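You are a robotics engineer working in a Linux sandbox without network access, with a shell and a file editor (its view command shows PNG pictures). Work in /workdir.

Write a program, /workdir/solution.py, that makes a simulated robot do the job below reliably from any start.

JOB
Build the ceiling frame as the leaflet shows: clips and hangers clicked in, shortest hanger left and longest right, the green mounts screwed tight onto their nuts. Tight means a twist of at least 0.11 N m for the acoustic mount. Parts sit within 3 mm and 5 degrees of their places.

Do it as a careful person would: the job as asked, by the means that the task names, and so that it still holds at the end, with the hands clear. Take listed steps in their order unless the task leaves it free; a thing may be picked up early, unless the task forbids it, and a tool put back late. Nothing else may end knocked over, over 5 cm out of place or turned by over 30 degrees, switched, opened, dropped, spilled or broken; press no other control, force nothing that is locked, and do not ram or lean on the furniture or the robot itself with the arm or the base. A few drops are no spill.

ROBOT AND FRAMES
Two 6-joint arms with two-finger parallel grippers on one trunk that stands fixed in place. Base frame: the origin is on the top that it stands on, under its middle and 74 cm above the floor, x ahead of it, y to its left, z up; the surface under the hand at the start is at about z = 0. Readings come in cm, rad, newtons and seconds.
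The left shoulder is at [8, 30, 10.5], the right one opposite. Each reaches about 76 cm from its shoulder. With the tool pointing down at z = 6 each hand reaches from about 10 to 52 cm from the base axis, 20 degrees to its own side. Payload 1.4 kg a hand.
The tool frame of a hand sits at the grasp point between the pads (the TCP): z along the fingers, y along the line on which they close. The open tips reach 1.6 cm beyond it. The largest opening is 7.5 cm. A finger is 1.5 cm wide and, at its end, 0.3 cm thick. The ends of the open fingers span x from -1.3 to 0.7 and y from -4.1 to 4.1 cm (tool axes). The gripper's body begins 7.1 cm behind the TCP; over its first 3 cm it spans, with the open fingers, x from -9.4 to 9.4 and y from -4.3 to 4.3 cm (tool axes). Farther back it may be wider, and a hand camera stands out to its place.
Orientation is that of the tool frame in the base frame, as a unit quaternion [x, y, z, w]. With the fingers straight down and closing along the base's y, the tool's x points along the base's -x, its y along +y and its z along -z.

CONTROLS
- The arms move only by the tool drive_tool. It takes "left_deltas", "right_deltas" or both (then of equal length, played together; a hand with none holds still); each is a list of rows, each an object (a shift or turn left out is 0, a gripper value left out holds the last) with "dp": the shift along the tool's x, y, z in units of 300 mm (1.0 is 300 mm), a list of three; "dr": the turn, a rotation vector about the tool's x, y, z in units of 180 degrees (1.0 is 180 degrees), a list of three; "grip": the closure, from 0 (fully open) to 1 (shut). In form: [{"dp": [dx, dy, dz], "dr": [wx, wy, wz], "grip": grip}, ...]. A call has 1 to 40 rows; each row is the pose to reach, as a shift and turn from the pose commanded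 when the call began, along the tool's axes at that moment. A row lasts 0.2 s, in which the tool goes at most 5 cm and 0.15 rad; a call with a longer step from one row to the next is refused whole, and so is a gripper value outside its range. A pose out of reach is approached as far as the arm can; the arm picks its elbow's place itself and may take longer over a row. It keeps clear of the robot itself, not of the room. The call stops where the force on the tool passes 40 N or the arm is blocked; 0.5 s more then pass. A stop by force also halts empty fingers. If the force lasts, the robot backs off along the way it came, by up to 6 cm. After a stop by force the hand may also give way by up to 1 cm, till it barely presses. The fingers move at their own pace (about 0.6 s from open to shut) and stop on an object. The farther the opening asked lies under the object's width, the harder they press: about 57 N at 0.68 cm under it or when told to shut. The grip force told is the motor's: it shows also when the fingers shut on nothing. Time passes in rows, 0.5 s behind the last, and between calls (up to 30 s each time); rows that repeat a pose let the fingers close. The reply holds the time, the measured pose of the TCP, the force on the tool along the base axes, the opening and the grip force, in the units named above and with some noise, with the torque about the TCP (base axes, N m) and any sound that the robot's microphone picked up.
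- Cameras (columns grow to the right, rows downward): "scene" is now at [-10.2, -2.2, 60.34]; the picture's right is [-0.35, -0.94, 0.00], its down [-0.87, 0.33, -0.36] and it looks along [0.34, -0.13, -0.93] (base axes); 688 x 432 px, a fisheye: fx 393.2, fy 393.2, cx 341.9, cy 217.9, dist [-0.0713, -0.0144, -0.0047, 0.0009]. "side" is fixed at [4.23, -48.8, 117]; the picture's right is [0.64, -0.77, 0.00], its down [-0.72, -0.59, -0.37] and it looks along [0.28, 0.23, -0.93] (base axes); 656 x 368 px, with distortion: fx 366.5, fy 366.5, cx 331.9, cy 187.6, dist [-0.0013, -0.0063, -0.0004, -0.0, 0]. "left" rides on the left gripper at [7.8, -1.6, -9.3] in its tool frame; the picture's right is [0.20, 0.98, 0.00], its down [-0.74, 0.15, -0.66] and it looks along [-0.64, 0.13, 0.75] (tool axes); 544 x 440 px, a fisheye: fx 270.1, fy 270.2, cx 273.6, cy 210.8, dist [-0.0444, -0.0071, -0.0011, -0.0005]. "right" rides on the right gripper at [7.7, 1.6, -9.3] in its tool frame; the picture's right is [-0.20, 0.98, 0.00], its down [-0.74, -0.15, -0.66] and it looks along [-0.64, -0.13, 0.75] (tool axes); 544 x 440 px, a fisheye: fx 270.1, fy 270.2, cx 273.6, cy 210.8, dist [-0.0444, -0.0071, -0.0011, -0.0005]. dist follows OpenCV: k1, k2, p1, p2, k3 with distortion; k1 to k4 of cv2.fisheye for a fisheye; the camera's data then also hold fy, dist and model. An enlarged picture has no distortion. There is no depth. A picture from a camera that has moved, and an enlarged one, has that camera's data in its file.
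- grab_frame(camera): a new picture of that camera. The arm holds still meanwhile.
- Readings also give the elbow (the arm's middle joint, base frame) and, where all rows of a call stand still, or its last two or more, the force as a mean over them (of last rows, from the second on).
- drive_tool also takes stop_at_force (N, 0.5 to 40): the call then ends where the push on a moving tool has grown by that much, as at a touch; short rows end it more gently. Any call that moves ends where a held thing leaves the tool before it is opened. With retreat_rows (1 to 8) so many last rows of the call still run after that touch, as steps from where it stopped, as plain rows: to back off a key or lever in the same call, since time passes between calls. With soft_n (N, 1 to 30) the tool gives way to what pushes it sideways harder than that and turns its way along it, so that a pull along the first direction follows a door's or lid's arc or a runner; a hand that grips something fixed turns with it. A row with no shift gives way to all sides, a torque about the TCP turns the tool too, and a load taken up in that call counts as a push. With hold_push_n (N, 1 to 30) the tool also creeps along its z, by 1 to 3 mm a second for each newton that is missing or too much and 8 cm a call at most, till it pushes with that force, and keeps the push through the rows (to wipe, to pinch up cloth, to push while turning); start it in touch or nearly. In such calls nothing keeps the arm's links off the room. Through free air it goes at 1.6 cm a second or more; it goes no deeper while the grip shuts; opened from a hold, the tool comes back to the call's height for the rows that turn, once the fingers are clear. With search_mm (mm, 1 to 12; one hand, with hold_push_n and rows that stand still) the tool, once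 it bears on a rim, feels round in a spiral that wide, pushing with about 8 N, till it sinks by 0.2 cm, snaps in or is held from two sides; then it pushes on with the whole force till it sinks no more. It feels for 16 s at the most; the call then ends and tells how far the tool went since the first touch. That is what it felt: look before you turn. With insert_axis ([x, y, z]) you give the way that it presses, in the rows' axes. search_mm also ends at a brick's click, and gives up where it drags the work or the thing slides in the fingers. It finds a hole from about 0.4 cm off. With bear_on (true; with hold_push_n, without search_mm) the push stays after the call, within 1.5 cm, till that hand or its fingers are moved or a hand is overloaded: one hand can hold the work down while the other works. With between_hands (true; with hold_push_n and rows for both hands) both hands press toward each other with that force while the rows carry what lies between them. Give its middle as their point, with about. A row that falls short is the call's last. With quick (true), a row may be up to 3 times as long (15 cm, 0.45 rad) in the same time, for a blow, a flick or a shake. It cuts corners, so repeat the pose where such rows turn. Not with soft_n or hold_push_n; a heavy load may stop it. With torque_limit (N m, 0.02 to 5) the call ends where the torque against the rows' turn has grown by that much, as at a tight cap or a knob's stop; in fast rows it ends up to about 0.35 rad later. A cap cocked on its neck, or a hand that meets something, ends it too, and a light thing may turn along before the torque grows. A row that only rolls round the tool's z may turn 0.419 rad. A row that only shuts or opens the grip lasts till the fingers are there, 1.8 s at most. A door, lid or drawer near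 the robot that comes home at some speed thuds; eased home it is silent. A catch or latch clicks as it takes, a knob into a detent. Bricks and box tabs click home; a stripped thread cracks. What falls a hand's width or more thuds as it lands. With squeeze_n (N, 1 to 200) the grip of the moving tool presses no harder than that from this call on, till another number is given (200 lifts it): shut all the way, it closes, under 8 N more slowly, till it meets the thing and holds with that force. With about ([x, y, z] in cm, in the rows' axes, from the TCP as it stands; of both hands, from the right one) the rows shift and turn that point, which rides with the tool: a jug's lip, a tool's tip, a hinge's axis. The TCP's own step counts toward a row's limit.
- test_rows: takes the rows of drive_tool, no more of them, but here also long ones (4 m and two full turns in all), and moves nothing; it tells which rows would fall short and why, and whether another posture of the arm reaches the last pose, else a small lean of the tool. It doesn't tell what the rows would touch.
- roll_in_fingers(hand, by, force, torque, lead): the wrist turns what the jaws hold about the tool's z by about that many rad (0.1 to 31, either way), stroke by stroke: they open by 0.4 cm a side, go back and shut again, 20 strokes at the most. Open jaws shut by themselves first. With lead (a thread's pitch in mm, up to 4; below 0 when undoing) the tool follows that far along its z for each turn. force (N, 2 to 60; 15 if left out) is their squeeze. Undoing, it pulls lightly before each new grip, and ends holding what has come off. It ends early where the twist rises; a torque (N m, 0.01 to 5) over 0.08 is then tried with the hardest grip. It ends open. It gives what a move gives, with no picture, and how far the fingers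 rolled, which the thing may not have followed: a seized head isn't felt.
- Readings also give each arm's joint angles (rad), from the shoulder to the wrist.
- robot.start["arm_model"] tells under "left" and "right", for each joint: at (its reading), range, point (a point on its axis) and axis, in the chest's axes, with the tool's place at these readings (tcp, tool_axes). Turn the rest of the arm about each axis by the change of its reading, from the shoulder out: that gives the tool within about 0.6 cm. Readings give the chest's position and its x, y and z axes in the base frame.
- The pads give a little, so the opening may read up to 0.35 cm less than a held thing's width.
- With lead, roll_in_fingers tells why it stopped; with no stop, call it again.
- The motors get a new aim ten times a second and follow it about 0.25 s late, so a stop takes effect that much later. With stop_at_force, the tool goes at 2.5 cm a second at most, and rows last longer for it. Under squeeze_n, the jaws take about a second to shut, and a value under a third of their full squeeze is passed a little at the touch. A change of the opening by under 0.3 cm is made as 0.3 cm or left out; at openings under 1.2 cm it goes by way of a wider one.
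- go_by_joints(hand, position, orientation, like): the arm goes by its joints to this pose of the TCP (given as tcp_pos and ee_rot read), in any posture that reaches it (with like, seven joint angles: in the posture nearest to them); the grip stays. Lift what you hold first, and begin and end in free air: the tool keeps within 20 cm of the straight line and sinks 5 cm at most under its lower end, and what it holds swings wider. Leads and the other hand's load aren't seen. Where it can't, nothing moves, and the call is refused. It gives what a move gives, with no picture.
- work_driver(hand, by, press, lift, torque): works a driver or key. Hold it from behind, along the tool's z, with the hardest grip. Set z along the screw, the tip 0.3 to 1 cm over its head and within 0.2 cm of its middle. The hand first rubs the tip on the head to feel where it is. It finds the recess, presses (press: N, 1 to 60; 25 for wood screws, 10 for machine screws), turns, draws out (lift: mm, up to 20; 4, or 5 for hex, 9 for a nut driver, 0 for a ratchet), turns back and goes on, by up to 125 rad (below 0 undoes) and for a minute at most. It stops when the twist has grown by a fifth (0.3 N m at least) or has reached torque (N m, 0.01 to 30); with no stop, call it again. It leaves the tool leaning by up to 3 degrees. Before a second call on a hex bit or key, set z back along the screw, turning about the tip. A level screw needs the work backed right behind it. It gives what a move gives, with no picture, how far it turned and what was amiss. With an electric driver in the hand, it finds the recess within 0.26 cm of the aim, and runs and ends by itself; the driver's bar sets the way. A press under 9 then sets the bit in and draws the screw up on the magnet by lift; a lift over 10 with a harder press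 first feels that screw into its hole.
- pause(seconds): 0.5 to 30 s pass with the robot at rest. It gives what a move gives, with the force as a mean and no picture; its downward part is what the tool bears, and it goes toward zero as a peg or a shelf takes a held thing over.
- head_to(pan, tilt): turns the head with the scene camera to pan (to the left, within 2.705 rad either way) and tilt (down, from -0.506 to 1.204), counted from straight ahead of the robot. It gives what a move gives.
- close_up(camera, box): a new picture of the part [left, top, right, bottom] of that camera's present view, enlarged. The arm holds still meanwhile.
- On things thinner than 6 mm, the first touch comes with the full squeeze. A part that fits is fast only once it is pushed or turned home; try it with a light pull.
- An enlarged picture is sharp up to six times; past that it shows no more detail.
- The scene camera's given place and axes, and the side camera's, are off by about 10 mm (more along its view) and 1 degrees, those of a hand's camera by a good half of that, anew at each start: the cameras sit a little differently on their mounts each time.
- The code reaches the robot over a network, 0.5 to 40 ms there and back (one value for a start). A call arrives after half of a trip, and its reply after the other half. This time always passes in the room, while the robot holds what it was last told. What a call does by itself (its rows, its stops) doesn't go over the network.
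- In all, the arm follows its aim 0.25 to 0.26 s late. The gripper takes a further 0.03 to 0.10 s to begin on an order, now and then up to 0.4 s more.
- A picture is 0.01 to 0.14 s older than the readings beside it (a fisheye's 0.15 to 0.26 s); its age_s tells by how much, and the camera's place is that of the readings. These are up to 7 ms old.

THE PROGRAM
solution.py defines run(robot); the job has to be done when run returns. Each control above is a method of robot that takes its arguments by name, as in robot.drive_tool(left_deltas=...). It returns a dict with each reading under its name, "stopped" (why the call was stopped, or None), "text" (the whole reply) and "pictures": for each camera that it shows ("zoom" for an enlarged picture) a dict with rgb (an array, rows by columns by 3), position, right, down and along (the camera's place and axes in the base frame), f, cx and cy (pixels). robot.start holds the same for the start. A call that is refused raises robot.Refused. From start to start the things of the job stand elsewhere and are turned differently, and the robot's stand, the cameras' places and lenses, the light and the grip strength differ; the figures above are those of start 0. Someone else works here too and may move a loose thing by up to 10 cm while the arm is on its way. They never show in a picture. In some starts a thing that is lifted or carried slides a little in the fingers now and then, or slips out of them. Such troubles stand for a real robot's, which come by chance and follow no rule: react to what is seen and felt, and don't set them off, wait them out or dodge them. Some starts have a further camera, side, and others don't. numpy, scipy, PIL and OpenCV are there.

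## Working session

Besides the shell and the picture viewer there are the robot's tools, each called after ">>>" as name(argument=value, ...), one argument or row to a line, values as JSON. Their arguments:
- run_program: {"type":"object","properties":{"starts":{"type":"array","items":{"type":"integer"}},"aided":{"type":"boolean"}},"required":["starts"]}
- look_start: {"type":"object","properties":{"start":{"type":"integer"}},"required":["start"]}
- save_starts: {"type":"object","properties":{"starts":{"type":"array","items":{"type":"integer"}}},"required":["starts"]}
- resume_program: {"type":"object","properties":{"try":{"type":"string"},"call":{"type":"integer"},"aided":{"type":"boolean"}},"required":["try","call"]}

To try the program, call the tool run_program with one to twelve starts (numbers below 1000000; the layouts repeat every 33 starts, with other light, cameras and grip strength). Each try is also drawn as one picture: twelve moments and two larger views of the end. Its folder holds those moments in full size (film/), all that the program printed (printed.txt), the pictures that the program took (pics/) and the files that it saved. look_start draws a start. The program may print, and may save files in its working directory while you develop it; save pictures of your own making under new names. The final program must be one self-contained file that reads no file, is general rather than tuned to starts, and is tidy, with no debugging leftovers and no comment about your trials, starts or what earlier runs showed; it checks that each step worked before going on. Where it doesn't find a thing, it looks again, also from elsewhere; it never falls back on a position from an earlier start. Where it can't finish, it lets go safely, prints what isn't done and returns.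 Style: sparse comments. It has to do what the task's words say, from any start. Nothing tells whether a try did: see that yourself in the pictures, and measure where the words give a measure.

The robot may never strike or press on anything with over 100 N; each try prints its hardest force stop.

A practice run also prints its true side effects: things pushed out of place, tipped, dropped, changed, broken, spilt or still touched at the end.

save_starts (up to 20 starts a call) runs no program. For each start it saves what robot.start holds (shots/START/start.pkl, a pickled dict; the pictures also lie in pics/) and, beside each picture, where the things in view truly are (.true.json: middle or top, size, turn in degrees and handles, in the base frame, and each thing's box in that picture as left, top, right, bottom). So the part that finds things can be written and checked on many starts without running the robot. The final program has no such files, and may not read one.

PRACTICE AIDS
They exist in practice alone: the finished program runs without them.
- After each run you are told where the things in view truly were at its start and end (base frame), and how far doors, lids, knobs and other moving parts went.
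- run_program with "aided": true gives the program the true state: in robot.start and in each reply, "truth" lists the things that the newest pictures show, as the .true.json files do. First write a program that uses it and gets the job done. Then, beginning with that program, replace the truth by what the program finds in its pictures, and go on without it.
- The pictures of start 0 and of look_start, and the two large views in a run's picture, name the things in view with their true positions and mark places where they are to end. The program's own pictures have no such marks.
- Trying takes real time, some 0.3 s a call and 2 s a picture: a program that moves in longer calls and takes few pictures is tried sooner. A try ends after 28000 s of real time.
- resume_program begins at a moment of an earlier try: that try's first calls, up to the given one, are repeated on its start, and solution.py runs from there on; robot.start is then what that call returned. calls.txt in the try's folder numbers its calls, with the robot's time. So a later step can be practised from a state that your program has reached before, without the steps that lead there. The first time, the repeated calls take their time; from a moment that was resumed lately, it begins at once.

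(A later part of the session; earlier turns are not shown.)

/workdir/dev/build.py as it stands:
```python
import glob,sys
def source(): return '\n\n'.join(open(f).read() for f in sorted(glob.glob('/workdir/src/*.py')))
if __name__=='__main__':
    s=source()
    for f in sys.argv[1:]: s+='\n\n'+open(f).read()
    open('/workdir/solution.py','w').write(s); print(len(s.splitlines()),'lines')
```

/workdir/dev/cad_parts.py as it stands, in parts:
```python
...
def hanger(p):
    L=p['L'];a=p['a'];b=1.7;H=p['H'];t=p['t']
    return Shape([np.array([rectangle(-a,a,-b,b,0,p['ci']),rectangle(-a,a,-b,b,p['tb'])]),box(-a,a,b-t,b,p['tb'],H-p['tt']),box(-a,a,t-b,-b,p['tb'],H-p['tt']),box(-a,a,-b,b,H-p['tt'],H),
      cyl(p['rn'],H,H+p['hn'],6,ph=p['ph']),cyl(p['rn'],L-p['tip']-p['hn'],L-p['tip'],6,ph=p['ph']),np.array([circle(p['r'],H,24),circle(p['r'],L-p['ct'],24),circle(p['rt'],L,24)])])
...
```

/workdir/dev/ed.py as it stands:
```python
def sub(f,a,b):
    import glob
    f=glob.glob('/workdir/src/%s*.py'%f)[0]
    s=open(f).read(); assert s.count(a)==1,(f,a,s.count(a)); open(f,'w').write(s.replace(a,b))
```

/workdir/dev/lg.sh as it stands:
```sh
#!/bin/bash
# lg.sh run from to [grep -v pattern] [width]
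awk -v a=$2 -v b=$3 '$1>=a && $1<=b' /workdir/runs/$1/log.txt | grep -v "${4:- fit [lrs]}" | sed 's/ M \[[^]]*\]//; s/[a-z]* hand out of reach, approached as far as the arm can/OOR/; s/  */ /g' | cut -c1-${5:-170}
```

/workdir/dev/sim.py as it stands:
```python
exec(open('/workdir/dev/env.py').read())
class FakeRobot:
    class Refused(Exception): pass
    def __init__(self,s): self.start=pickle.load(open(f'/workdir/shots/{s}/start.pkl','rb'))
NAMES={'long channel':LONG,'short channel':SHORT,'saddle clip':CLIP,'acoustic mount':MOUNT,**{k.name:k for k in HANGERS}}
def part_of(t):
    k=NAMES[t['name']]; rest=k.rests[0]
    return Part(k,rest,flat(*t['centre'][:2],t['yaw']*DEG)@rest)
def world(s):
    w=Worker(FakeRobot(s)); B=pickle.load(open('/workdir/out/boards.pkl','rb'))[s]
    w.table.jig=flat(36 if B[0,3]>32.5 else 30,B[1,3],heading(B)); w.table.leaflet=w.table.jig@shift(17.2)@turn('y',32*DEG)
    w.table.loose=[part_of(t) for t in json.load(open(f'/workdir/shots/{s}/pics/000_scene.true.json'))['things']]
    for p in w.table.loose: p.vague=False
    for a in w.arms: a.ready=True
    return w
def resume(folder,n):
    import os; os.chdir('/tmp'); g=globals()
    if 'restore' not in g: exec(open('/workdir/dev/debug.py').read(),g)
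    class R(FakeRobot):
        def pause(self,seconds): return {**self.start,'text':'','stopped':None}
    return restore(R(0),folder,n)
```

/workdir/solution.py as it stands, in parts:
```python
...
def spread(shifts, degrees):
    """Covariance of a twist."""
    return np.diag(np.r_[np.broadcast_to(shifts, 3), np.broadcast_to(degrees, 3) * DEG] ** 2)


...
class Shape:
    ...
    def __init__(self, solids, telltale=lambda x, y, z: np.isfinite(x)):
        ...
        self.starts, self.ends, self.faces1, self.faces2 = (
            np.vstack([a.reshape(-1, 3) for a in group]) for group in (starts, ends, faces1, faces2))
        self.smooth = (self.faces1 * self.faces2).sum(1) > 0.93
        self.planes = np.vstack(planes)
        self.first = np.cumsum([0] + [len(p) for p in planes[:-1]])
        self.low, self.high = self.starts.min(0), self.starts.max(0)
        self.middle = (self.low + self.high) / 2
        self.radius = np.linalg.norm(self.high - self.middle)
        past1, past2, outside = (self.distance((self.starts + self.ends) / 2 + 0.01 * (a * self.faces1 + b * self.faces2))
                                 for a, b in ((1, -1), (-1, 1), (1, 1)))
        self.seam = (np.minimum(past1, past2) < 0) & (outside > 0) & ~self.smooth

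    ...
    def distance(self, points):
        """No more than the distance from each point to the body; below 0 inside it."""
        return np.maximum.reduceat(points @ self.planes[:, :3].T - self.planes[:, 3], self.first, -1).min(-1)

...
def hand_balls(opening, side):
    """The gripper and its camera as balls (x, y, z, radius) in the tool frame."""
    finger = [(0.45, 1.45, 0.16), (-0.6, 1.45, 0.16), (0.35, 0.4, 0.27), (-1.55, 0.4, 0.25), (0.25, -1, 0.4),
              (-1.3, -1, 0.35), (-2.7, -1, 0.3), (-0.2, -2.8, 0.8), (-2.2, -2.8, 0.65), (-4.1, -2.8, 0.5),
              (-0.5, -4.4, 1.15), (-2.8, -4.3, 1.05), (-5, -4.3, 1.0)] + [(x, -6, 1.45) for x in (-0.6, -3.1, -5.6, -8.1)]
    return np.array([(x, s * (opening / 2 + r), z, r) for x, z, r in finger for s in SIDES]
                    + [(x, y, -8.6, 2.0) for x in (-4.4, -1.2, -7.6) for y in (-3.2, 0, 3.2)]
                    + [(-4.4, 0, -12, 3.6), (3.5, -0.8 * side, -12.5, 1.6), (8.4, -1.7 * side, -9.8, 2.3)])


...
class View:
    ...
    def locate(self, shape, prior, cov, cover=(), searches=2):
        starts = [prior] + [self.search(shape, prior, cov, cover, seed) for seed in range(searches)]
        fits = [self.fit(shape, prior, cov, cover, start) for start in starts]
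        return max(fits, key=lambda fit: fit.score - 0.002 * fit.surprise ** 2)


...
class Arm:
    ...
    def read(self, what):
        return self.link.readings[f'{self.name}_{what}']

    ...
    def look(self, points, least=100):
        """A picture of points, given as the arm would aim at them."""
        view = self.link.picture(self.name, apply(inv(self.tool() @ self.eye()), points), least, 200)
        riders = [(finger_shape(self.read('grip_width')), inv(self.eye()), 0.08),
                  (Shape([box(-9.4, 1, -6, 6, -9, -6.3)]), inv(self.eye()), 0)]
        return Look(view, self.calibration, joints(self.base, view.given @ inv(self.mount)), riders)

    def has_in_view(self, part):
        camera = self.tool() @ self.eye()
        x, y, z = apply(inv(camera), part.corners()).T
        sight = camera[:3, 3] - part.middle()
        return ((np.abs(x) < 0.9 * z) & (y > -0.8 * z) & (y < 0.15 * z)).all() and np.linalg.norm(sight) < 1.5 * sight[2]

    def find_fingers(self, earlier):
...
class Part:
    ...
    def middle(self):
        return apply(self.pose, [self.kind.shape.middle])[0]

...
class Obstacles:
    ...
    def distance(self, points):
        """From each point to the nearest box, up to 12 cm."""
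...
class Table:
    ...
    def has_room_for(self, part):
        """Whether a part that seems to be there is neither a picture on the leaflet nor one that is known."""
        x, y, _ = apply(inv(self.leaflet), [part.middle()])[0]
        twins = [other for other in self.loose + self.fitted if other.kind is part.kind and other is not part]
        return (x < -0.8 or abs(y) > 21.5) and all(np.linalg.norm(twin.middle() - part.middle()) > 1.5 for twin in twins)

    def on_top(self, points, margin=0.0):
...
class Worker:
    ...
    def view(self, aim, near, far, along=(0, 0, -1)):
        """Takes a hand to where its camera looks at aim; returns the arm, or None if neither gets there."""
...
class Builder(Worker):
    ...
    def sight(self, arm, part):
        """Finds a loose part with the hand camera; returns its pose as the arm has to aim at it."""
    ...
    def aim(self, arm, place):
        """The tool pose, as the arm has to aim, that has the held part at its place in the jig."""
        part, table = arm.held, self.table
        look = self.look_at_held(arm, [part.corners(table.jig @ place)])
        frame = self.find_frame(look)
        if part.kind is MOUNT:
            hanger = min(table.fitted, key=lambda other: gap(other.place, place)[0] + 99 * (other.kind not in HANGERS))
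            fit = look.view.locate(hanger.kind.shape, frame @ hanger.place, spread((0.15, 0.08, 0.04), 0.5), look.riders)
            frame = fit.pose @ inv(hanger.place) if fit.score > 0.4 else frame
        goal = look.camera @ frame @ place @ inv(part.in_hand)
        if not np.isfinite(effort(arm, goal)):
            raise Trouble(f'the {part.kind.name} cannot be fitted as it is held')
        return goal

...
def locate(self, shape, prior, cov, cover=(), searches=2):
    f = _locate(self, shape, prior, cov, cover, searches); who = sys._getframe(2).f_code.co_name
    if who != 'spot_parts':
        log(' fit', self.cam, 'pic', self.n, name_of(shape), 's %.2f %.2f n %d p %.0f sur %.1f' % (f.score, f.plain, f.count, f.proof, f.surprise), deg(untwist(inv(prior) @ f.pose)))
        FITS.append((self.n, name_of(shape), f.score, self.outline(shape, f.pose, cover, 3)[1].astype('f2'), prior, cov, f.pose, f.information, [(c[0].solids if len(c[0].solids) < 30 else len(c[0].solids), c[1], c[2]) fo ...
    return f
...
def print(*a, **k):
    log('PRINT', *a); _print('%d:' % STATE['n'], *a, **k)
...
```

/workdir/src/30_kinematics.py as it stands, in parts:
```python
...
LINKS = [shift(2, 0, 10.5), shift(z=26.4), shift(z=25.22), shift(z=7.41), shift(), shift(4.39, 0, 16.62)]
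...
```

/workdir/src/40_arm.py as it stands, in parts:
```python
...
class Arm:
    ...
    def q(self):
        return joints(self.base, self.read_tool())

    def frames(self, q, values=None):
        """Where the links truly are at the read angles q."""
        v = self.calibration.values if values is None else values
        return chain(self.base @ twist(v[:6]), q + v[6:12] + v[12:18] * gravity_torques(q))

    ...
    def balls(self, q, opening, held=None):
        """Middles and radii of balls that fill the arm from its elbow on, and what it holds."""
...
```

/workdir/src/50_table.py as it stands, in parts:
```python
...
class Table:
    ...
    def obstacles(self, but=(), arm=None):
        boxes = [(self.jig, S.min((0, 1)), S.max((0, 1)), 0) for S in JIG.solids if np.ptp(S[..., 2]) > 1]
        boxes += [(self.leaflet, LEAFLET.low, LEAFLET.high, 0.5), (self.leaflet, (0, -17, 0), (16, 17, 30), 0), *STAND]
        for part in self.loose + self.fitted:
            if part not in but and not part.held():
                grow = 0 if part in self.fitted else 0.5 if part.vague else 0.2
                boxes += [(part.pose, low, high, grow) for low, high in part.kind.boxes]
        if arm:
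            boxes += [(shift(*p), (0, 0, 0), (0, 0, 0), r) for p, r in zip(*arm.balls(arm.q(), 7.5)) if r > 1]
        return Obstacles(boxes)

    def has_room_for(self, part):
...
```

```bash
cd /workdir; grep " HOP \| EXAM \|PRINT\|MOUNT\|TURNED\|CHANGES" runs/049_start15/log.txt | cut -c1-170; dev/lg.sh 049_start15 1395 1442 | cut -c1-130
```

```text
1385 2320.4 HOP none
1385 2320.4 HOP snatch mount right [27.3 17.5  1.5] lean 40 to [27.5 17.1  3.3] lean 40 w 3.2 rough spot cost 0.0
1396 2344.1 HOP none
1396 2344.1 HOP aside [ 38.73 -52.01   2.46] tilt 102
1408 2367.2 HOP mount right [ 39.7 -51.4   1.7] lean 5 to [ 18.5 -51.7   2.9] lean 5 w 3.8 spot cost 10.7
1418 2384.0 HOP mount right [ 39.6 -51.8   1.7] lean 5 to [ 33.4 -42.8   2.9] lean 5 w 3.8 spot cost 10.2
1431 2403.0 HOP mount right [ 34.  -41.9   1.7] lean 35 to [ 41.1 -44.1   3.3] lean 48 w 3.8 spot cost 7.4
1440 2415.5 HOP mount right [ 33.9 -41.5   1.7] lean 35 to [ 37.8 -48.8   3.3] lean 48 w 3.8 spot cost 6.7
1441 2418.8 PRINT Setback: the mount is gone
1445 2423.4 CHANGES [[34.0, -39.0, 2.0], [53.0, -30.0, 2.0], [29.0, -28.0, 4.0], [29.0, -8.0, 4.0]]
1452 2429.5 EXAM mount around [ -2. -22.   2.] score 0.62 at [ -1.8 -20.9   1.7] tilt 81 [([-2.0, -21.0, 2.0], 81)]
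1453 2437.2 HOP mount right [ 34.  -38.    1.7] lean 21 to [ 17.6 -46.5   2.8] lean 21 w 3.8 spot cost 11.2
1464 2450.8 HOP mount right [ 33.7 -38.2   1.7] lean 21 to [ 27.3 -56.1   2.8] lean 21 w 3.8 spot cost 10.5
1476 2465.5 HOP mount right [ 26.8 -56.8   1.7] lean 35 to [13.7  5.6  3.3] lean 48 w 3.8 spot cost 7.4
1485 2482.0 HOP mount right [ 26.7 -57.    1.7] lean 35 to [ 30.2 -57.7   3.3] lean 48 w 3.8 spot cost 6.7
1498 2499.3 HOP mount right [ 31.  -57.7   1.5] lean 16 to [ 35.7 -17.4  15. ] lean 16 w 3.8 PLACE cost 3.2
1507 2510.5 HOP mount right [ 30.9 -57.7   1.5] lean 16 to [ 35.7 -17.3  15. ] lean 16 w 3.8 PLACE cost 3.0
1532 2557.9 MOUNT right height 0.53 place z 11.5
1591 2746.8 TURNED 1464 True
1592 2751.7 PRINT []
1395 2343.1 . drive r 6 [27.6 16.8 6.17] F [ 0. -0.6 -1.2] w 3.08 57.1 
1396 2344.1 HOP none
1396 2344.1 HOP aside [ 38.73 -52.01 2.46] tilt 102
1396 2344.1 > put_down right 
1397 2355.3 . drive r 36 [ 38.83 -51.33 5.95] F [-0.1 1.1 0.3] w 3.08 57.2 
1398 2356.4 . drive r 3 [ 39.13 -51.24 4.41] F [ 0.5 -0.8 0.3] w 3.08 57.0 
1399 2357.6 . drive r 3 [ 39.28 -50.97 3.57] F [0.3 0.2 0.6] w 3.08 56.7 
1400 2358.5 . drive r 2 [ 39.31 -51. 3.36] F [-1.2 -0.5 0.6] w 3.08 56.6 
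1401 2359.5 . drive r 2 [ 39.38 -51.02 3.14] F [-0.5 -0.4 0.4] w 3.08 56.8 
1402 2360.4 . drive r 2 [ 39.38 -51.03 3.12] F [-0.5 -1.1 2.4] w 3.08 57.1 
1403 2361.3 . drive r 2 [ 39.42 -51.01 3.06] F [-2. -1. 4.8] w 3.08 56.7 
1404 2362.3 . drive r 2 [ 39.44 -51.03 3.05] F [-1.1 0. 4.2] w 3.08 57.1 
1405 2363.2 . drive r 2 [ 39.45 -51.01 3.09] F [-0.3 0.4 0.3] w 3.08 56.5 
1406 2364.4 . drive r 2 [ 39.45 -51.02 3.09] F [ 0.7 0.5 -0.6] w 5.28 0.1 
1407 2366.1 . drive r 6 [ 38.11 -51.75 7.07] F [-0.1 1. -0.4] w 5.28 0.1 
1408 2367.2 HOP mount right [ 39.7 -51.4 1.7] lean 5 to [ 18.5 -51.7 2.9] lean 5 w 3.8 spot cost 10.7
1408 2367.2 > pick right mount 
1409 2374.4 . drive r 28 [ 40.88 -50.47 6.95] F [-0.8 0.8 -0.7] w 5.98 0.1 
1411 2376.4 . drive r 5 [ 41.27 -50.49 4.6 ] F [-3.6 1.8 -0.3] w 5.98 0.0 
1413 2378.4 . drive r 4 [ 41.28 -50.62 2.92] F [ 0.5 0.7 -0.5] w 5.98 0.1 
1414 2379.3 . drive r 2 [ 41.22 -50.55 2.7 ] F [0.6 1. 0.4] w 5.98 0.2 
1415 2380.5 . drive r 2 {'squeeze_n': 200} [ 41.19 -50.52 2.52] F [-0.5 0. 1. ] w 3.71 57.6 
1416 2382.2 . drive r 6 [ 41.13 -50.43 5.77] F [ 0.4 0.4 -0.2] w 3.71 56.8 
1418 2384.0 HOP mount right [ 39.6 -51.8 1.7] lean 5 to [ 33.4 -42.8 2.9] lean 5 w 3.8 spot cost 10.2
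1418 2384.0 > put_down right 
1419 2390.1 . drive r 23 [ 33.9 -41.61 5.85] F [ 0.8 -0.4 0.3] w 3.71 56.9 
1421 2392.1 . drive r 3 [ 33.84 -41.7 3.94] F [ 1. -0.2 -1. ] w 3.71 56.9 
1422 2393.4 . drive r 4 [ 33.73 -41.75 3.01] F [-0.4 0.7 -0.1] w 3.71 56.7 
1423 2394.3 . drive r 2 [ 33.7 -41.75 2.7 ] F [-0.6 0.1 -0.2] w 3.71 57.2 
1424 2395.3 . drive r 2 [ 33.76 -41.84 2.5 ] F [ 2. -0.8 1.5] w 3.71 57.5 
1425 2396.2 . drive r 2 [ 33.76 -41.83 2.48] F [ 0.3 -1.4 5.1] w 3.71 57.3 
1426 2397.2 . drive r 2 [ 33.77 -41.83 2.47] F [ 0.7 -0.1 7. ] w 3.71 57.0 
1427 2398.1 . drive r 2 [ 33.78 -41.84 2.46] F [ 0.1 -0.4 9. ] w 3.71 57.9 
1428 2399.1 . drive r 2 [ 33.78 -41.8 2.49] F [1.6 0.1 2.5] w 3.71 57.0 
1429 2400.2 . drive r 2 [ 33.6 -41.74 2.3 ] F [ 1.1 -0.4 0.4] w 5.92 0.0 
1430 2402.0 . drive r 6 [ 33.76 -41.54 6.94] F [-0.6 -0.2 -0.9] w 5.92 0.0 
1431 2403.0 HOP mount right [ 34. -41.9 1.7] lean 35 to [ 41.1 -44.1 3.3] lean 48 w 3.8 spot cost 7.4
1431 2403.0 > pick right mount 
1432 2406.3 . drive r 8 [ 33.05 -44.38 6.66] F [-0.8 0.8 -0.1] w 5.92 0.1 
1434 2408.4 . drive r 5 [ 33.03 -43.08 4.42] F [-0.2 -0.5 -0.3] w 5.92 0.1 
1436 2410.5 . drive r 5 [ 33.92 -41.98 3.01] F [-0.4 0.1 1.1] w 5.92 0.1 
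1437 2412.1 . drive r 2 {'squeeze_n': 200} [ 33.92 -41.95 2.96] F [-0.1 -0.2 0.4] w 3.71 56.9 
1438 2413.7 . drive r 5 [ 33.95 -41.8 6.53] F [-1. -1.3 -1.7] w 3.71 57.1 
1440 2415.5 HOP mount right [ 33.9 -41.5 1.7] lean 35 to [ 37.8 -48.8 3.3] lean 48 w 3.8 spot cost 6.7
1440 2415.5 > put_down right 
1441 2418.8 . drive r 15 [ 35.87 -44.27 7. ] F [-0.2 -0.9 0. ] w 0.0 44.0 stopped in row 6 (right hand): the held thing left the t
1441 2418.8 ! trouble in put_down the mount is gone
1441 2418.8 PRINT Setback: the mount is gone
1442 2419.9 > survey mount
1442 2419.9 > search_by_change 
```

```bash
cd /workdir && cat src/20_vision.py; python3 dev/build.py; awk 'length>120 {print FILENAME": "FNR": "length}' src/*.py; python3 -m pyflakes solution.py 2>&1 | head
```

```text
# ---------------------------------------------------------------- vision

class View:
    """An undistorted picture. Poses here are those of a body in the camera's frame."""

    def __init__(self, picture):
        self.rgb = picture['rgb']
        self.f = picture['f']
        self.centre = np.array([picture['cx'], picture['cy']])
        self.given = camera_pose(picture)
        self.log = cv2.GaussianBlur(np.log(self.rgb.astype('f4') + 25), (0, 0), 0.8)
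        self.edges = self.field = None

    def pixels(self, Q):
        return Q[..., :2] / np.maximum(Q[..., 2:], 0.1) * self.f + self.centre

    def inside(self, uv, margin=3):
        return ((uv > margin) & (uv < np.array(self.rgb.shape[1::-1]) - 1 - margin)).all(-1)

    def on_plane(self, camera, uv, z):
        rays = np.c_[(uv - self.centre) / self.f, np.ones(len(uv))] @ camera[:3, :3].T
        return camera[:2, 3] + rays[:, :2] * ((z - camera[2, 3]) / np.minimum(rays[:, 2:], -1e-3))

    def edge_pixels(self):
        """Pixels on edges, and the direction across each."""
        if self.edges is None:
            gx, gy = slopes(self.log)
            a, b, c = (gx * gx).sum(2), (gy * gy).sum(2), (gx * gy).sum(2)
            angle = 0.5 * np.arctan2(2 * c, a - b)
            size = 1000 * np.sqrt(0.5 * (a + b + np.hypot(a - b, 2 * c)))
            found = cv2.Canny((size * np.cos(angle)).astype('i2'), (size * np.sin(angle)).astype('i2'),
                              50, 90, L2gradient=True)
            v, u = np.nonzero(found)
            self.edges = np.c_[u, v], angle[v, u]
        return self.edges

    def distances(self):
        if self.field is None:
            uv, angle = self.edge_pixels()
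            self.field = edge_distances(uv[:, ::-1], angle, self.rgb.shape[:2])
        return self.field

    def disregard(self, shape, T):
        """Forgets the edge pixels that lie along a body's edges."""
        _, known, across = self.outline(shape, T, step=1.5)
        far = edge_distances(np.round(known[:, ::-1]).astype(int), np.arctan2(across[:, 1], across[:, 0]),
                             self.rgb.shape[:2])
        uv, angle = self.edge_pixels()
        keep = far[sector_of(angle), uv[:, 1], uv[:, 0]] > 2.5
        self.edges, self.field = (uv[keep], angle[keep]), None

    def beside(self, cover, margin=5):
        """Which pixels lie neither on nor behind bodies."""
        mask = np.zeros(self.rgb.shape[:2], 'u1')
        for shape, T, _ in cover:
            for solid in shape.placed(T):
                corners = self.pixels(solid.reshape(-1, 3)).clip(-9999, 9999).astype('i4')
                if solid[..., 2].min() > 1:
                    cv2.fillConvexPoly(mask, cv2.convexHull(corners), 1)
        return cv2.dilate(mask, np.ones((margin, margin))) == 0

    def blank(self, cover):
        uv, angle = self.edge_pixels()
        keep = self.beside(cover)[uv[:, 1], uv[:, 0]]
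        self.edges, self.field = (uv[keep], angle[keep]), None

    def drop_grain(self):
        """Forgets the edge pixels that do not stand out from their surroundings."""
        steep = np.clip(500 * self.steepness(), 0, 255).astype('u1')
        uv, angle = self.edge_pixels()
        keep = (steep > 2.5 * np.minimum(cv2.medianBlur(steep, 31), 50))[uv[:, 1], uv[:, 0]]
        self.edges, self.field = (uv[keep], angle[keep]), None

    def steepness(self):
        return np.linalg.norm(np.dstack(slopes(self.log)), axis=2)

    def novelty(self, earlier):
        """How much of an edge each pixel is on that an earlier picture from the same place does not have."""
        u, v = np.meshgrid(*map(np.arange, self.rgb.shape[1::-1]))
        rays = np.dstack([u - self.centre[0], v - self.centre[1], np.full(u.shape, self.f)])
        at = earlier.pixels(rays @ self.given[:3, :3].T @ earlier.given[:3, :3]).astype('f4')
        old = cv2.remap(earlier.steepness(), at[..., 0], at[..., 1], cv2.INTER_LINEAR, borderMode=cv2.BORDER_REPLICATE)
        return np.clip(self.steepness() - 1.5 * cv2.dilate(old, None) - 0.04, 0, 0.3)

    def outline(self, shape, T, cover=(), step=6):
        """The body's visible edge points, their pixels and the picture's direction across them."""
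        edge, fraction = shape.edge_points(inv(T)[:3, 3], step / self.f)
        Q = apply(T, shape.at(edge, fraction))
        keep = (Q[:, 2] > 1) & self.inside(self.pixels(Q))
        for other, place, slack in list(cover) + [(shape, T, 0)]:
            back = inv(place)
            keep[keep] = ~other.hides(back[:3, 3], apply(back, Q[keep]), slack)
        edge, fraction = edge[keep], fraction[keep]
        uv = self.pixels(Q[keep])
        along = self.pixels(apply(T, shape.at(edge, fraction + 1e-3))) - uv
        along /= np.linalg.norm(along, axis=1, keepdims=True) + 1e-12
        return shape.at(edge, fraction), uv, along[:, ::-1] * [1, -1]

    def hits(self, shape, T, cover):
        """For the body's visible edge points, a quarter of a cm apart, whether a remembered edge runs there."""
        _, uv, across = self.outline(shape, T, cover, 0.25 * self.f / T[2, 3])
        u, v = np.round(uv).astype(int).T
        return self.distances()[sector_of(np.arctan2(across[:, 1], across[:, 0])), v, u] < 2.5

    def crossings(self, uv, across, reach):
        """Offsets and weights of the strongest edges along short lines through uv."""
        steps = np.arange(-reach - 2, reach + 3)
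        profile = 0
        for side in (-2, 0, 2):
            at = ((uv + side * across[:, ::-1] * [1, -1])[:, None] + steps[:, None] * across[:, None]).astype('f4')
            profile += cv2.remap(self.log, at[..., 0], at[..., 1], cv2.INTER_LINEAR,
                                 borderMode=cv2.BORDER_REPLICATE) / 3
        slope = np.linalg.norm(profile[:, 2:] - profile[:, :-2], axis=2)
        a, b, c = slope[:, :-2], slope[:, 1:-1], slope[:, 2:]
        strength = np.where((b >= a) & (b > c), b, 0)
        offset = steps[2:-2] + 0.5 * (a - c) / np.minimum(a - 2 * b + c, -1e-6)
        best = np.argsort(-strength, 1)[:, :6]
        strength = np.take_along_axis(strength, best, 1)
        return np.take_along_axis(offset, best, 1), (strength / (strength + 0.08)) ** 2

    def fit(self, shape, prior, cov, cover=(), start=None, reach=8):
        """Draws the body's edges onto the picture's, given its likely pose and the spread of that."""
        T = prior if start is None else start
        stiffness = np.linalg.inv(cov)
        for reach in (reach, max(reach // 2, 4), 3):
            points, uv, across = self.outline(shape, T, cover)
            if len(points) < 12:
                return Fit(prior, np.zeros((6, 6)))
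            offsets, strengths = self.crossings(uv, across, reach)
            for width in np.geomspace(reach / 2, max(reach / 6, 0.8), 6):
                Q = apply(T, points)
                errors = offsets - ((self.pixels(Q) - uv) * across).sum(1)[:, None]
                votes = strengths * np.exp(-0.5 * (errors / width) ** 2)
                total = votes.sum(1)
                weight = total / (total + 0.15) * np.minimum(2 * total, 1)
                error = (votes * errors).sum(1) / (total + 1e-9)
                g = np.c_[across, -(across * Q[:, :2]).sum(1) / Q[:, 2]] * (self.f / Q[:, 2:]) @ T[:3, :3]
                J = np.c_[g, np.cross(points, g)]
                weighted = J.T * weight / max(1.2, width) ** 2
                away = untwist(inv(prior) @ T)
                T = T @ twist(np.linalg.solve(weighted @ J + stiffness, weighted @ error - stiffness @ away))
        marks = shape.telltale(*points.T)
        return Fit(T, weighted @ J, len(points), np.average(weight, weights=shape.emphasis(points)),
                   np.average(weight, weights=(marks == 0) + 1e-3), marks @ (weight - 0.25),
                   np.sqrt(away @ stiffness @ away))

    def search(self, shape, prior, cov, cover=(), seed=0):
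        """Tries many poses round the likely one and keeps that whose edges lie best."""
        points, _, across = self.outline(shape, prior, cover)
        if len(points) < 12:
            return prior
        random = np.random.default_rng(seed)
        some = np.argsort(random.random(len(points)) / shape.emphasis(points))[:200]
        points, emphasis = points[some].astype('f4'), shape.emphasis(points[some])
        sector = sector_of(np.arctan2(across[some, 1], across[some, 0]))
        root = np.linalg.cholesky(cov).T
        tries = random.normal(size=(2000, 6))
        for width, keep, jitter in ((8, 80, .4), (6, 50, .25), (4, 30, .15), (3, 20, .08), (2, 1, 0)):
            uv = self.pixels(apply((prior @ twist(tries @ root)).astype('f4'), points))
            u, v = np.clip(uv + 0.5, 0, np.array(self.rgb.shape[1::-1]) - 1).astype(int).transpose(2, 0, 1)
            score = np.where(self.inside(uv, 0), np.exp(-self.distances()[sector, v, u] / width), 0.25)
            score = score @ emphasis / emphasis.sum()
            tries = tries[np.argsort(0.002 * (tries ** 2).sum(1) - score)[:keep]]
            tries = np.vstack([tries, np.repeat(tries, 800 // keep, 0)
                               + jitter * random.normal(size=(800 // keep * keep, 6))])
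        return prior @ twist(tries[0] @ root)

    def locate(self, shape, prior, cov, cover=(), searches=2):
        starts = [prior] + [self.search(shape, prior, cov, cover, seed) for seed in range(searches)]
        fits = [self.fit(shape, prior, cov, cover, start) for start in starts]
        return max(fits, key=lambda fit: fit.score - 0.002 * fit.surprise ** 2)


class Fit:
    """How well the picture bears out all edge points (score), the plain ones, and the telltale ones (proof)."""

    def __init__(self, pose, information, count=0, score=0.0, plain=0.0, proof=0.0, surprise=0.0):
        self.pose, self.information, self.count = pose, information, count
        self.score, self.plain, self.proof, self.surprise = score, plain, proof, surprise
        self.world = None


def camera_pose(picture):
    U, _, V = np.linalg.svd(np.stack([picture['right'], picture['down'], picture['along']], 1))
    T = shift(*picture['position'])
    T[:3, :3] = U @ V
    return T


def slopes(image):
    return [cv2.Sobel(image, cv2.CV_32F, d, 1 - d) / 4 for d in (1, 0)]


def sector_of(angle):
    return np.round(angle / np.pi * 12).astype(int) % 12


def edge_distances(cells, angle, size):
    """For each of twelve directions, the distance from each cell to an edge that runs so."""
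    layers = []
    for k in range(12):
        near = np.abs((angle - k * np.pi / 12 + np.pi / 2) % np.pi - np.pi / 2) < 14 * DEG
        empty = np.ones(size, 'u1')
        empty[tuple(cells[near].T)] = 0
        layers.append(np.minimum(cv2.distanceTransform(empty, cv2.DIST_L2, 3), 99))
    return np.array(layers)


class Scan:
    """Slides the outlines of bodies, as seen from above, over a picture of the table."""
    CELL = 0.25

    def __init__(self, view, camera, area):
        self.view, self.camera = view, camera
        self.corner = np.array(area[::2], float)
        self.size = ((np.array(area[1::2]) - self.corner) / self.CELL).astype(int)
        self.levels = {}

    def level(self, z):
        if z not in self.levels:
            uv, angle = self.view.edge_pixels()
            at = self.view.on_plane(self.camera, uv, z)
            along = self.view.on_plane(self.camera, uv + np.c_[-np.sin(angle), np.cos(angle)], z) - at
            cells = np.round((at - self.corner) / self.CELL).astype(int)
            keep = ((cells >= 0) & (cells < self.size)).all(1)
            far = edge_distances(cells[keep], np.arctan2(along[keep, 1], along[keep, 0]), self.size)
            near = np.exp(-0.5 * (far * self.CELL / 0.3) ** 2)
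            self.levels[z] = near * (1 - 0.5 * np.roll(near, 6, 0))
        return self.levels[z]

    def best(self, shape, yaws, count):
        """The scores and poses of the likeliest spots for a shape that stands over the origin."""
        eye = np.array([0, 0, 300.0])
        edge, fraction = shape.edge_points(eye, shape.radius / 8 / 300)
        points, along = shape.at(edge, fraction), (shape.ends - shape.starts)[edge]
        keep = ~shape.hides(eye, points) & (np.abs(along[:, 2]) < 0.3 * np.linalg.norm(along, axis=1))
        some = np.random.default_rng(0).permutation(np.flatnonzero(keep))[:90]
        points, direction = points[some], np.arctan2(along[some, 1], along[some, 0])
        layers = [self.level(round(z / 0.3) * 0.3) for z in points[:, 2]]
        best, best_yaw = np.zeros(self.size, 'f4'), np.zeros(self.size, 'f4')
        for yaw in yaws:
            total = np.zeros(self.size, 'f4')
            cells = np.round(apply(turn('z', yaw), points)[:, :2] / self.CELL).astype(int)
            for (i, j), layer, sector in zip(cells, layers, sector_of(direction + yaw)):
                total[max(-i, 0):-i if i > 0 else None, max(-j, 0):-j if j > 0 else None] += layer[
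                    sector, max(i, 0):i if i < 0 else None, max(j, 0):j if j < 0 else None]
            best_yaw[total > best] = yaw
            best = np.maximum(best, total)
        peaks = np.argwhere((best >= cv2.dilate(best, np.ones((11, 11)))) & (best > 0.25 * len(points)))
        peaks = sorted(map(tuple, peaks), key=lambda cell: -best[cell])[:count]
        return [(best[cell] / len(points), flat(*(self.corner + np.array(cell) * self.CELL), best_yaw[cell]))
                for cell in peaks]


class Slider:
    """Slides a shape, turned any way, through the space round a point, over the edges of several pictures."""
    CELL, RIM = 0.2, 50

    def __init__(self, looks, shape, around):
        self.shape, self.layers = shape, []
        for look in looks:
            back = inv(look.camera)
            scale = look.view.f / apply(back, [around])[0, 2] * self.CELL
            uv, angle = look.view.edge_pixels()
            far = edge_distances(np.round(uv[:, ::-1] / scale).astype(int) + self.RIM, angle,
                                 (np.array(look.view.rgb.shape[:2]) / scale).astype(int) + 2 * self.RIM + 2)
            near = [np.exp(-0.5 * (far * self.CELL / width) ** 2) for width in (0.35, 0.2)]
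            near = [layer - cv2.GaussianBlur(layer.mean(0), (0, 0), 3) - 0.15 for layer in near]
            self.layers.append((look.view, back, scale, near))

    def best(self, pose, shifts, fine):
        """The best score among shifts of a pose, and the pose shifted so."""
        total, middle = np.zeros(len(shifts)), apply(pose, [self.shape.middle])
        for view, back, scale, near in self.layers:
            _, uv, across = view.outline(self.shape, back @ pose, step=2.5 * scale)
            moves = (view.pixels(apply(back, middle + shifts)) - view.pixels(apply(back, middle))) / scale
            moves = np.round(moves).astype(int).clip(1 - self.RIM, self.RIM - 1)
            reach = np.abs(moves).max() + 1
            windows = np.lib.stride_tricks.sliding_window_view(near[fine], (2 * reach + 1,) * 2, (1, 2))
            u, v = np.round(uv / scale).astype(int).T + self.RIM - reach
            scores = cv2.dilate(windows[sector_of(np.arctan2(across[:, 1], across[:, 0])), v, u].sum(0), None)
            total += scores[moves[:, 1] + reach, moves[:, 0] + reach]
        return total.max(), shift(*shifts[total.argmax()]) @ pose
2196 lines
src/00_geometry.py: 154: 122
src/10_models.py: 78: 122
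src/40_arm.py: 260: 121
src/50_table.py: 133: 121
src/80_skills.py: 107: 121
python3.13: No module named pyflakes
```

```bash
cd /workdir && python3 - <<'E'
exec(open('/workdir/dev/ed.py').read())
sub('00','''        past1, past2, outside = (self.distance((self.starts + self.ends) / 2 + 0.01 * (a * self.faces1 + b * self.faces2))
''','''        middles = (self.starts + self.ends) / 2
        past1, past2, outside = (self.distance(middles + 0.01 * (a * self.faces1 + b * self.faces2))
''')
sub('10','''              (-0.5, -4.4, 1.15), (-2.8, -4.3, 1.05), (-5, -4.3, 1.0)] + [(x, -6, 1.45) for x in (-0.6, -3.1, -5.6, -8.1)]
''','''              (-0.5, -4.4, 1.15), (-2.8, -4.3, 1.05), (-5, -4.3, 1.0)]
    finger += [(x, -6, 1.45) for x in (-0.6, -3.1, -5.6, -8.1)]
''')
sub('40','''        return ((np.abs(x) < 0.9 * z) & (y > -0.8 * z) & (y < 0.15 * z)).all() and np.linalg.norm(sight) < 1.5 * sight[2]
''','''        steep = np.linalg.norm(sight) < 1.5 * sight[2]
        return steep and ((np.abs(x) < 0.9 * z) & (y > -0.8 * z) & (y < 0.15 * z)).all()
''')
sub('50','''        return (x < -0.8 or abs(y) > 21.5) and all(np.linalg.norm(twin.middle() - part.middle()) > 1.5 for twin in twins)
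''','''        alone = all(np.linalg.norm(twin.middle() - part.middle()) > 1.5 for twin in twins)
        return alone and (x < -0.8 or abs(y) > 21.5)
''')
sub('80','''            fit = look.view.locate(hanger.kind.shape, frame @ hanger.place, spread((0.15, 0.08, 0.04), 0.5), look.riders)
''','''            doubt = spread((0.15, 0.08, 0.04), 0.5)
            fit = look.view.locate(hanger.kind.shape, frame @ hanger.place, doubt, look.riders)
''')
E
python3 dev/build.py; awk 'length>120 {print FILENAME": "FNR": "length}' src/*.py
cat > dev/unused.py <<'E'
import ast,collections,builtins
src=open('/workdir/solution.py').read(); t=ast.parse(src)
loads=collections.Counter(n.id for n in ast.walk(t) if isinstance(n,ast.Name) and isinstance(n.ctx,ast.Load))
attrs=collections.Counter(n.attr for n in ast.walk(t) if isinstance(n,ast.Attribute) and isinstance(n.ctx,ast.Load))
for n in ast.walk(t):
    if isinstance(n,(ast.FunctionDef,ast.ClassDef)) and not n.name.startswith('__') and not loads[n.name] and not attrs[n.name]: print('unused def',n.name)
    if isinstance(n,ast.Attribute) and isinstance(n.ctx,ast.Store) and not attrs[n.attr]: print('unused attr',n.attr)
    if isinstance(n,ast.FunctionDef):
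        l={m.id for m in ast.walk(n) if isinstance(m,ast.Name) and isinstance(m.ctx,ast.Load)}
        for m in ast.walk(n):
            if isinstance(m,ast.Name) and isinstance(m.ctx,ast.Store) and m.id not in l and m.id!='_': print('unused local',n.name,m.id)
        for a in n.args.args:
            if a.arg not in l and a.arg!='self': print('unused arg',n.name,a.arg)
defined={n.id for n in ast.walk(t) if isinstance(n,ast.Name) and isinstance(n.ctx,ast.Store)}|{n.name for n in ast.walk(t) if isinstance(n,(ast.FunctionDef,ast.ClassDef,ast.ExceptHandler))}|{n.arg for n in ast.walk(t) if isinstance(n,ast.arg)}|set(dir(builtins))|{'np','cv2','itertools','Rotation'}
print('undefined',set(loads)-defined)
for n in t.body:
    if isinstance(n,ast.Assign):
        for m in ast.walk(n):
            if isinstance(m,ast.Name) and isinstance(m.ctx,ast.Store) and not loads[m.id]: print('unused global',m.id)
E
python3 dev/unused.py; dev/lg.sh 042_start54 76 88 | cut -c1-140
```

```text
2201 lines
undefined set()
unused global _
 76 121.1 . drive l 15 [27.83 -8.4 12.74] F [ 0.7 0.4 -1.5] w 6.0 0.1 
 79 126.6 . drive l 19 [ 28.87 -13.7 12.72] F [ 1.3 -1.7 0. ] w 6.0 0.1 
 82 134.4 . drive l 30 [35.38 1.71 17.39] F [1.2 0. 0.5] w 6.0 0.0 
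 84 140.9 . drive l 26 [ 18.06 -19.57 16.49] F [2.4 1.5 1.4] w 6.0 0.1 the right upper arm leant on something, up to 4 N
 86 146.9 . drive l 25 [40.19 -9.48 11.97] F [-5.3 5.1 -2.1] w 6.0 0.1 
 88 150.2 . drive l 11 [37.33 25.58 10.2 ] F [-2.4 0.6 -0.9] w 7.5 0.1 
```

```bash
cd /workdir && python3 - <<'E'
exec(open('/workdir/dev/ed.py').read())
sub('50','''zip(*arm.balls(arm.q(), 7.5)) if r > 1]
''','''zip(*arm.balls(arm.q(), 7.5)) if r > 1]
            boxes.append((arm.frames(arm.q())[1], (0, 0, 0), LINKS[1][:3, 3], 4.5))
''')
E
python3 dev/t_plan.py 12 20 24 | cut -c1-200; python3 dev/build.py dev/debug.py
```

```text
12 23 lc:R16L0 cc:R6L6 cc:R6L6 cc:R12L6 sh:L26R52L6 mh:L32rR52L12 lh:L60L12 [246, 186, 138] 14s
20 -28 lc:R0rR0 cc:R36(e0.56) cc:R52r(e0.41)R6 sh:L60R6 mh:L52R12 lh:L68!1.5R12 mm:L16R16 [246, 186, 144] 12s
24 25 cc:L18!1.8 cc:R0L0 cc:R30L6 sh:L16rL52L6 mh:L34R52L12 lh:L4R60L12 mm:L55r(e0.29)L16 [246, 180, 132] 14s
2330 lines
```

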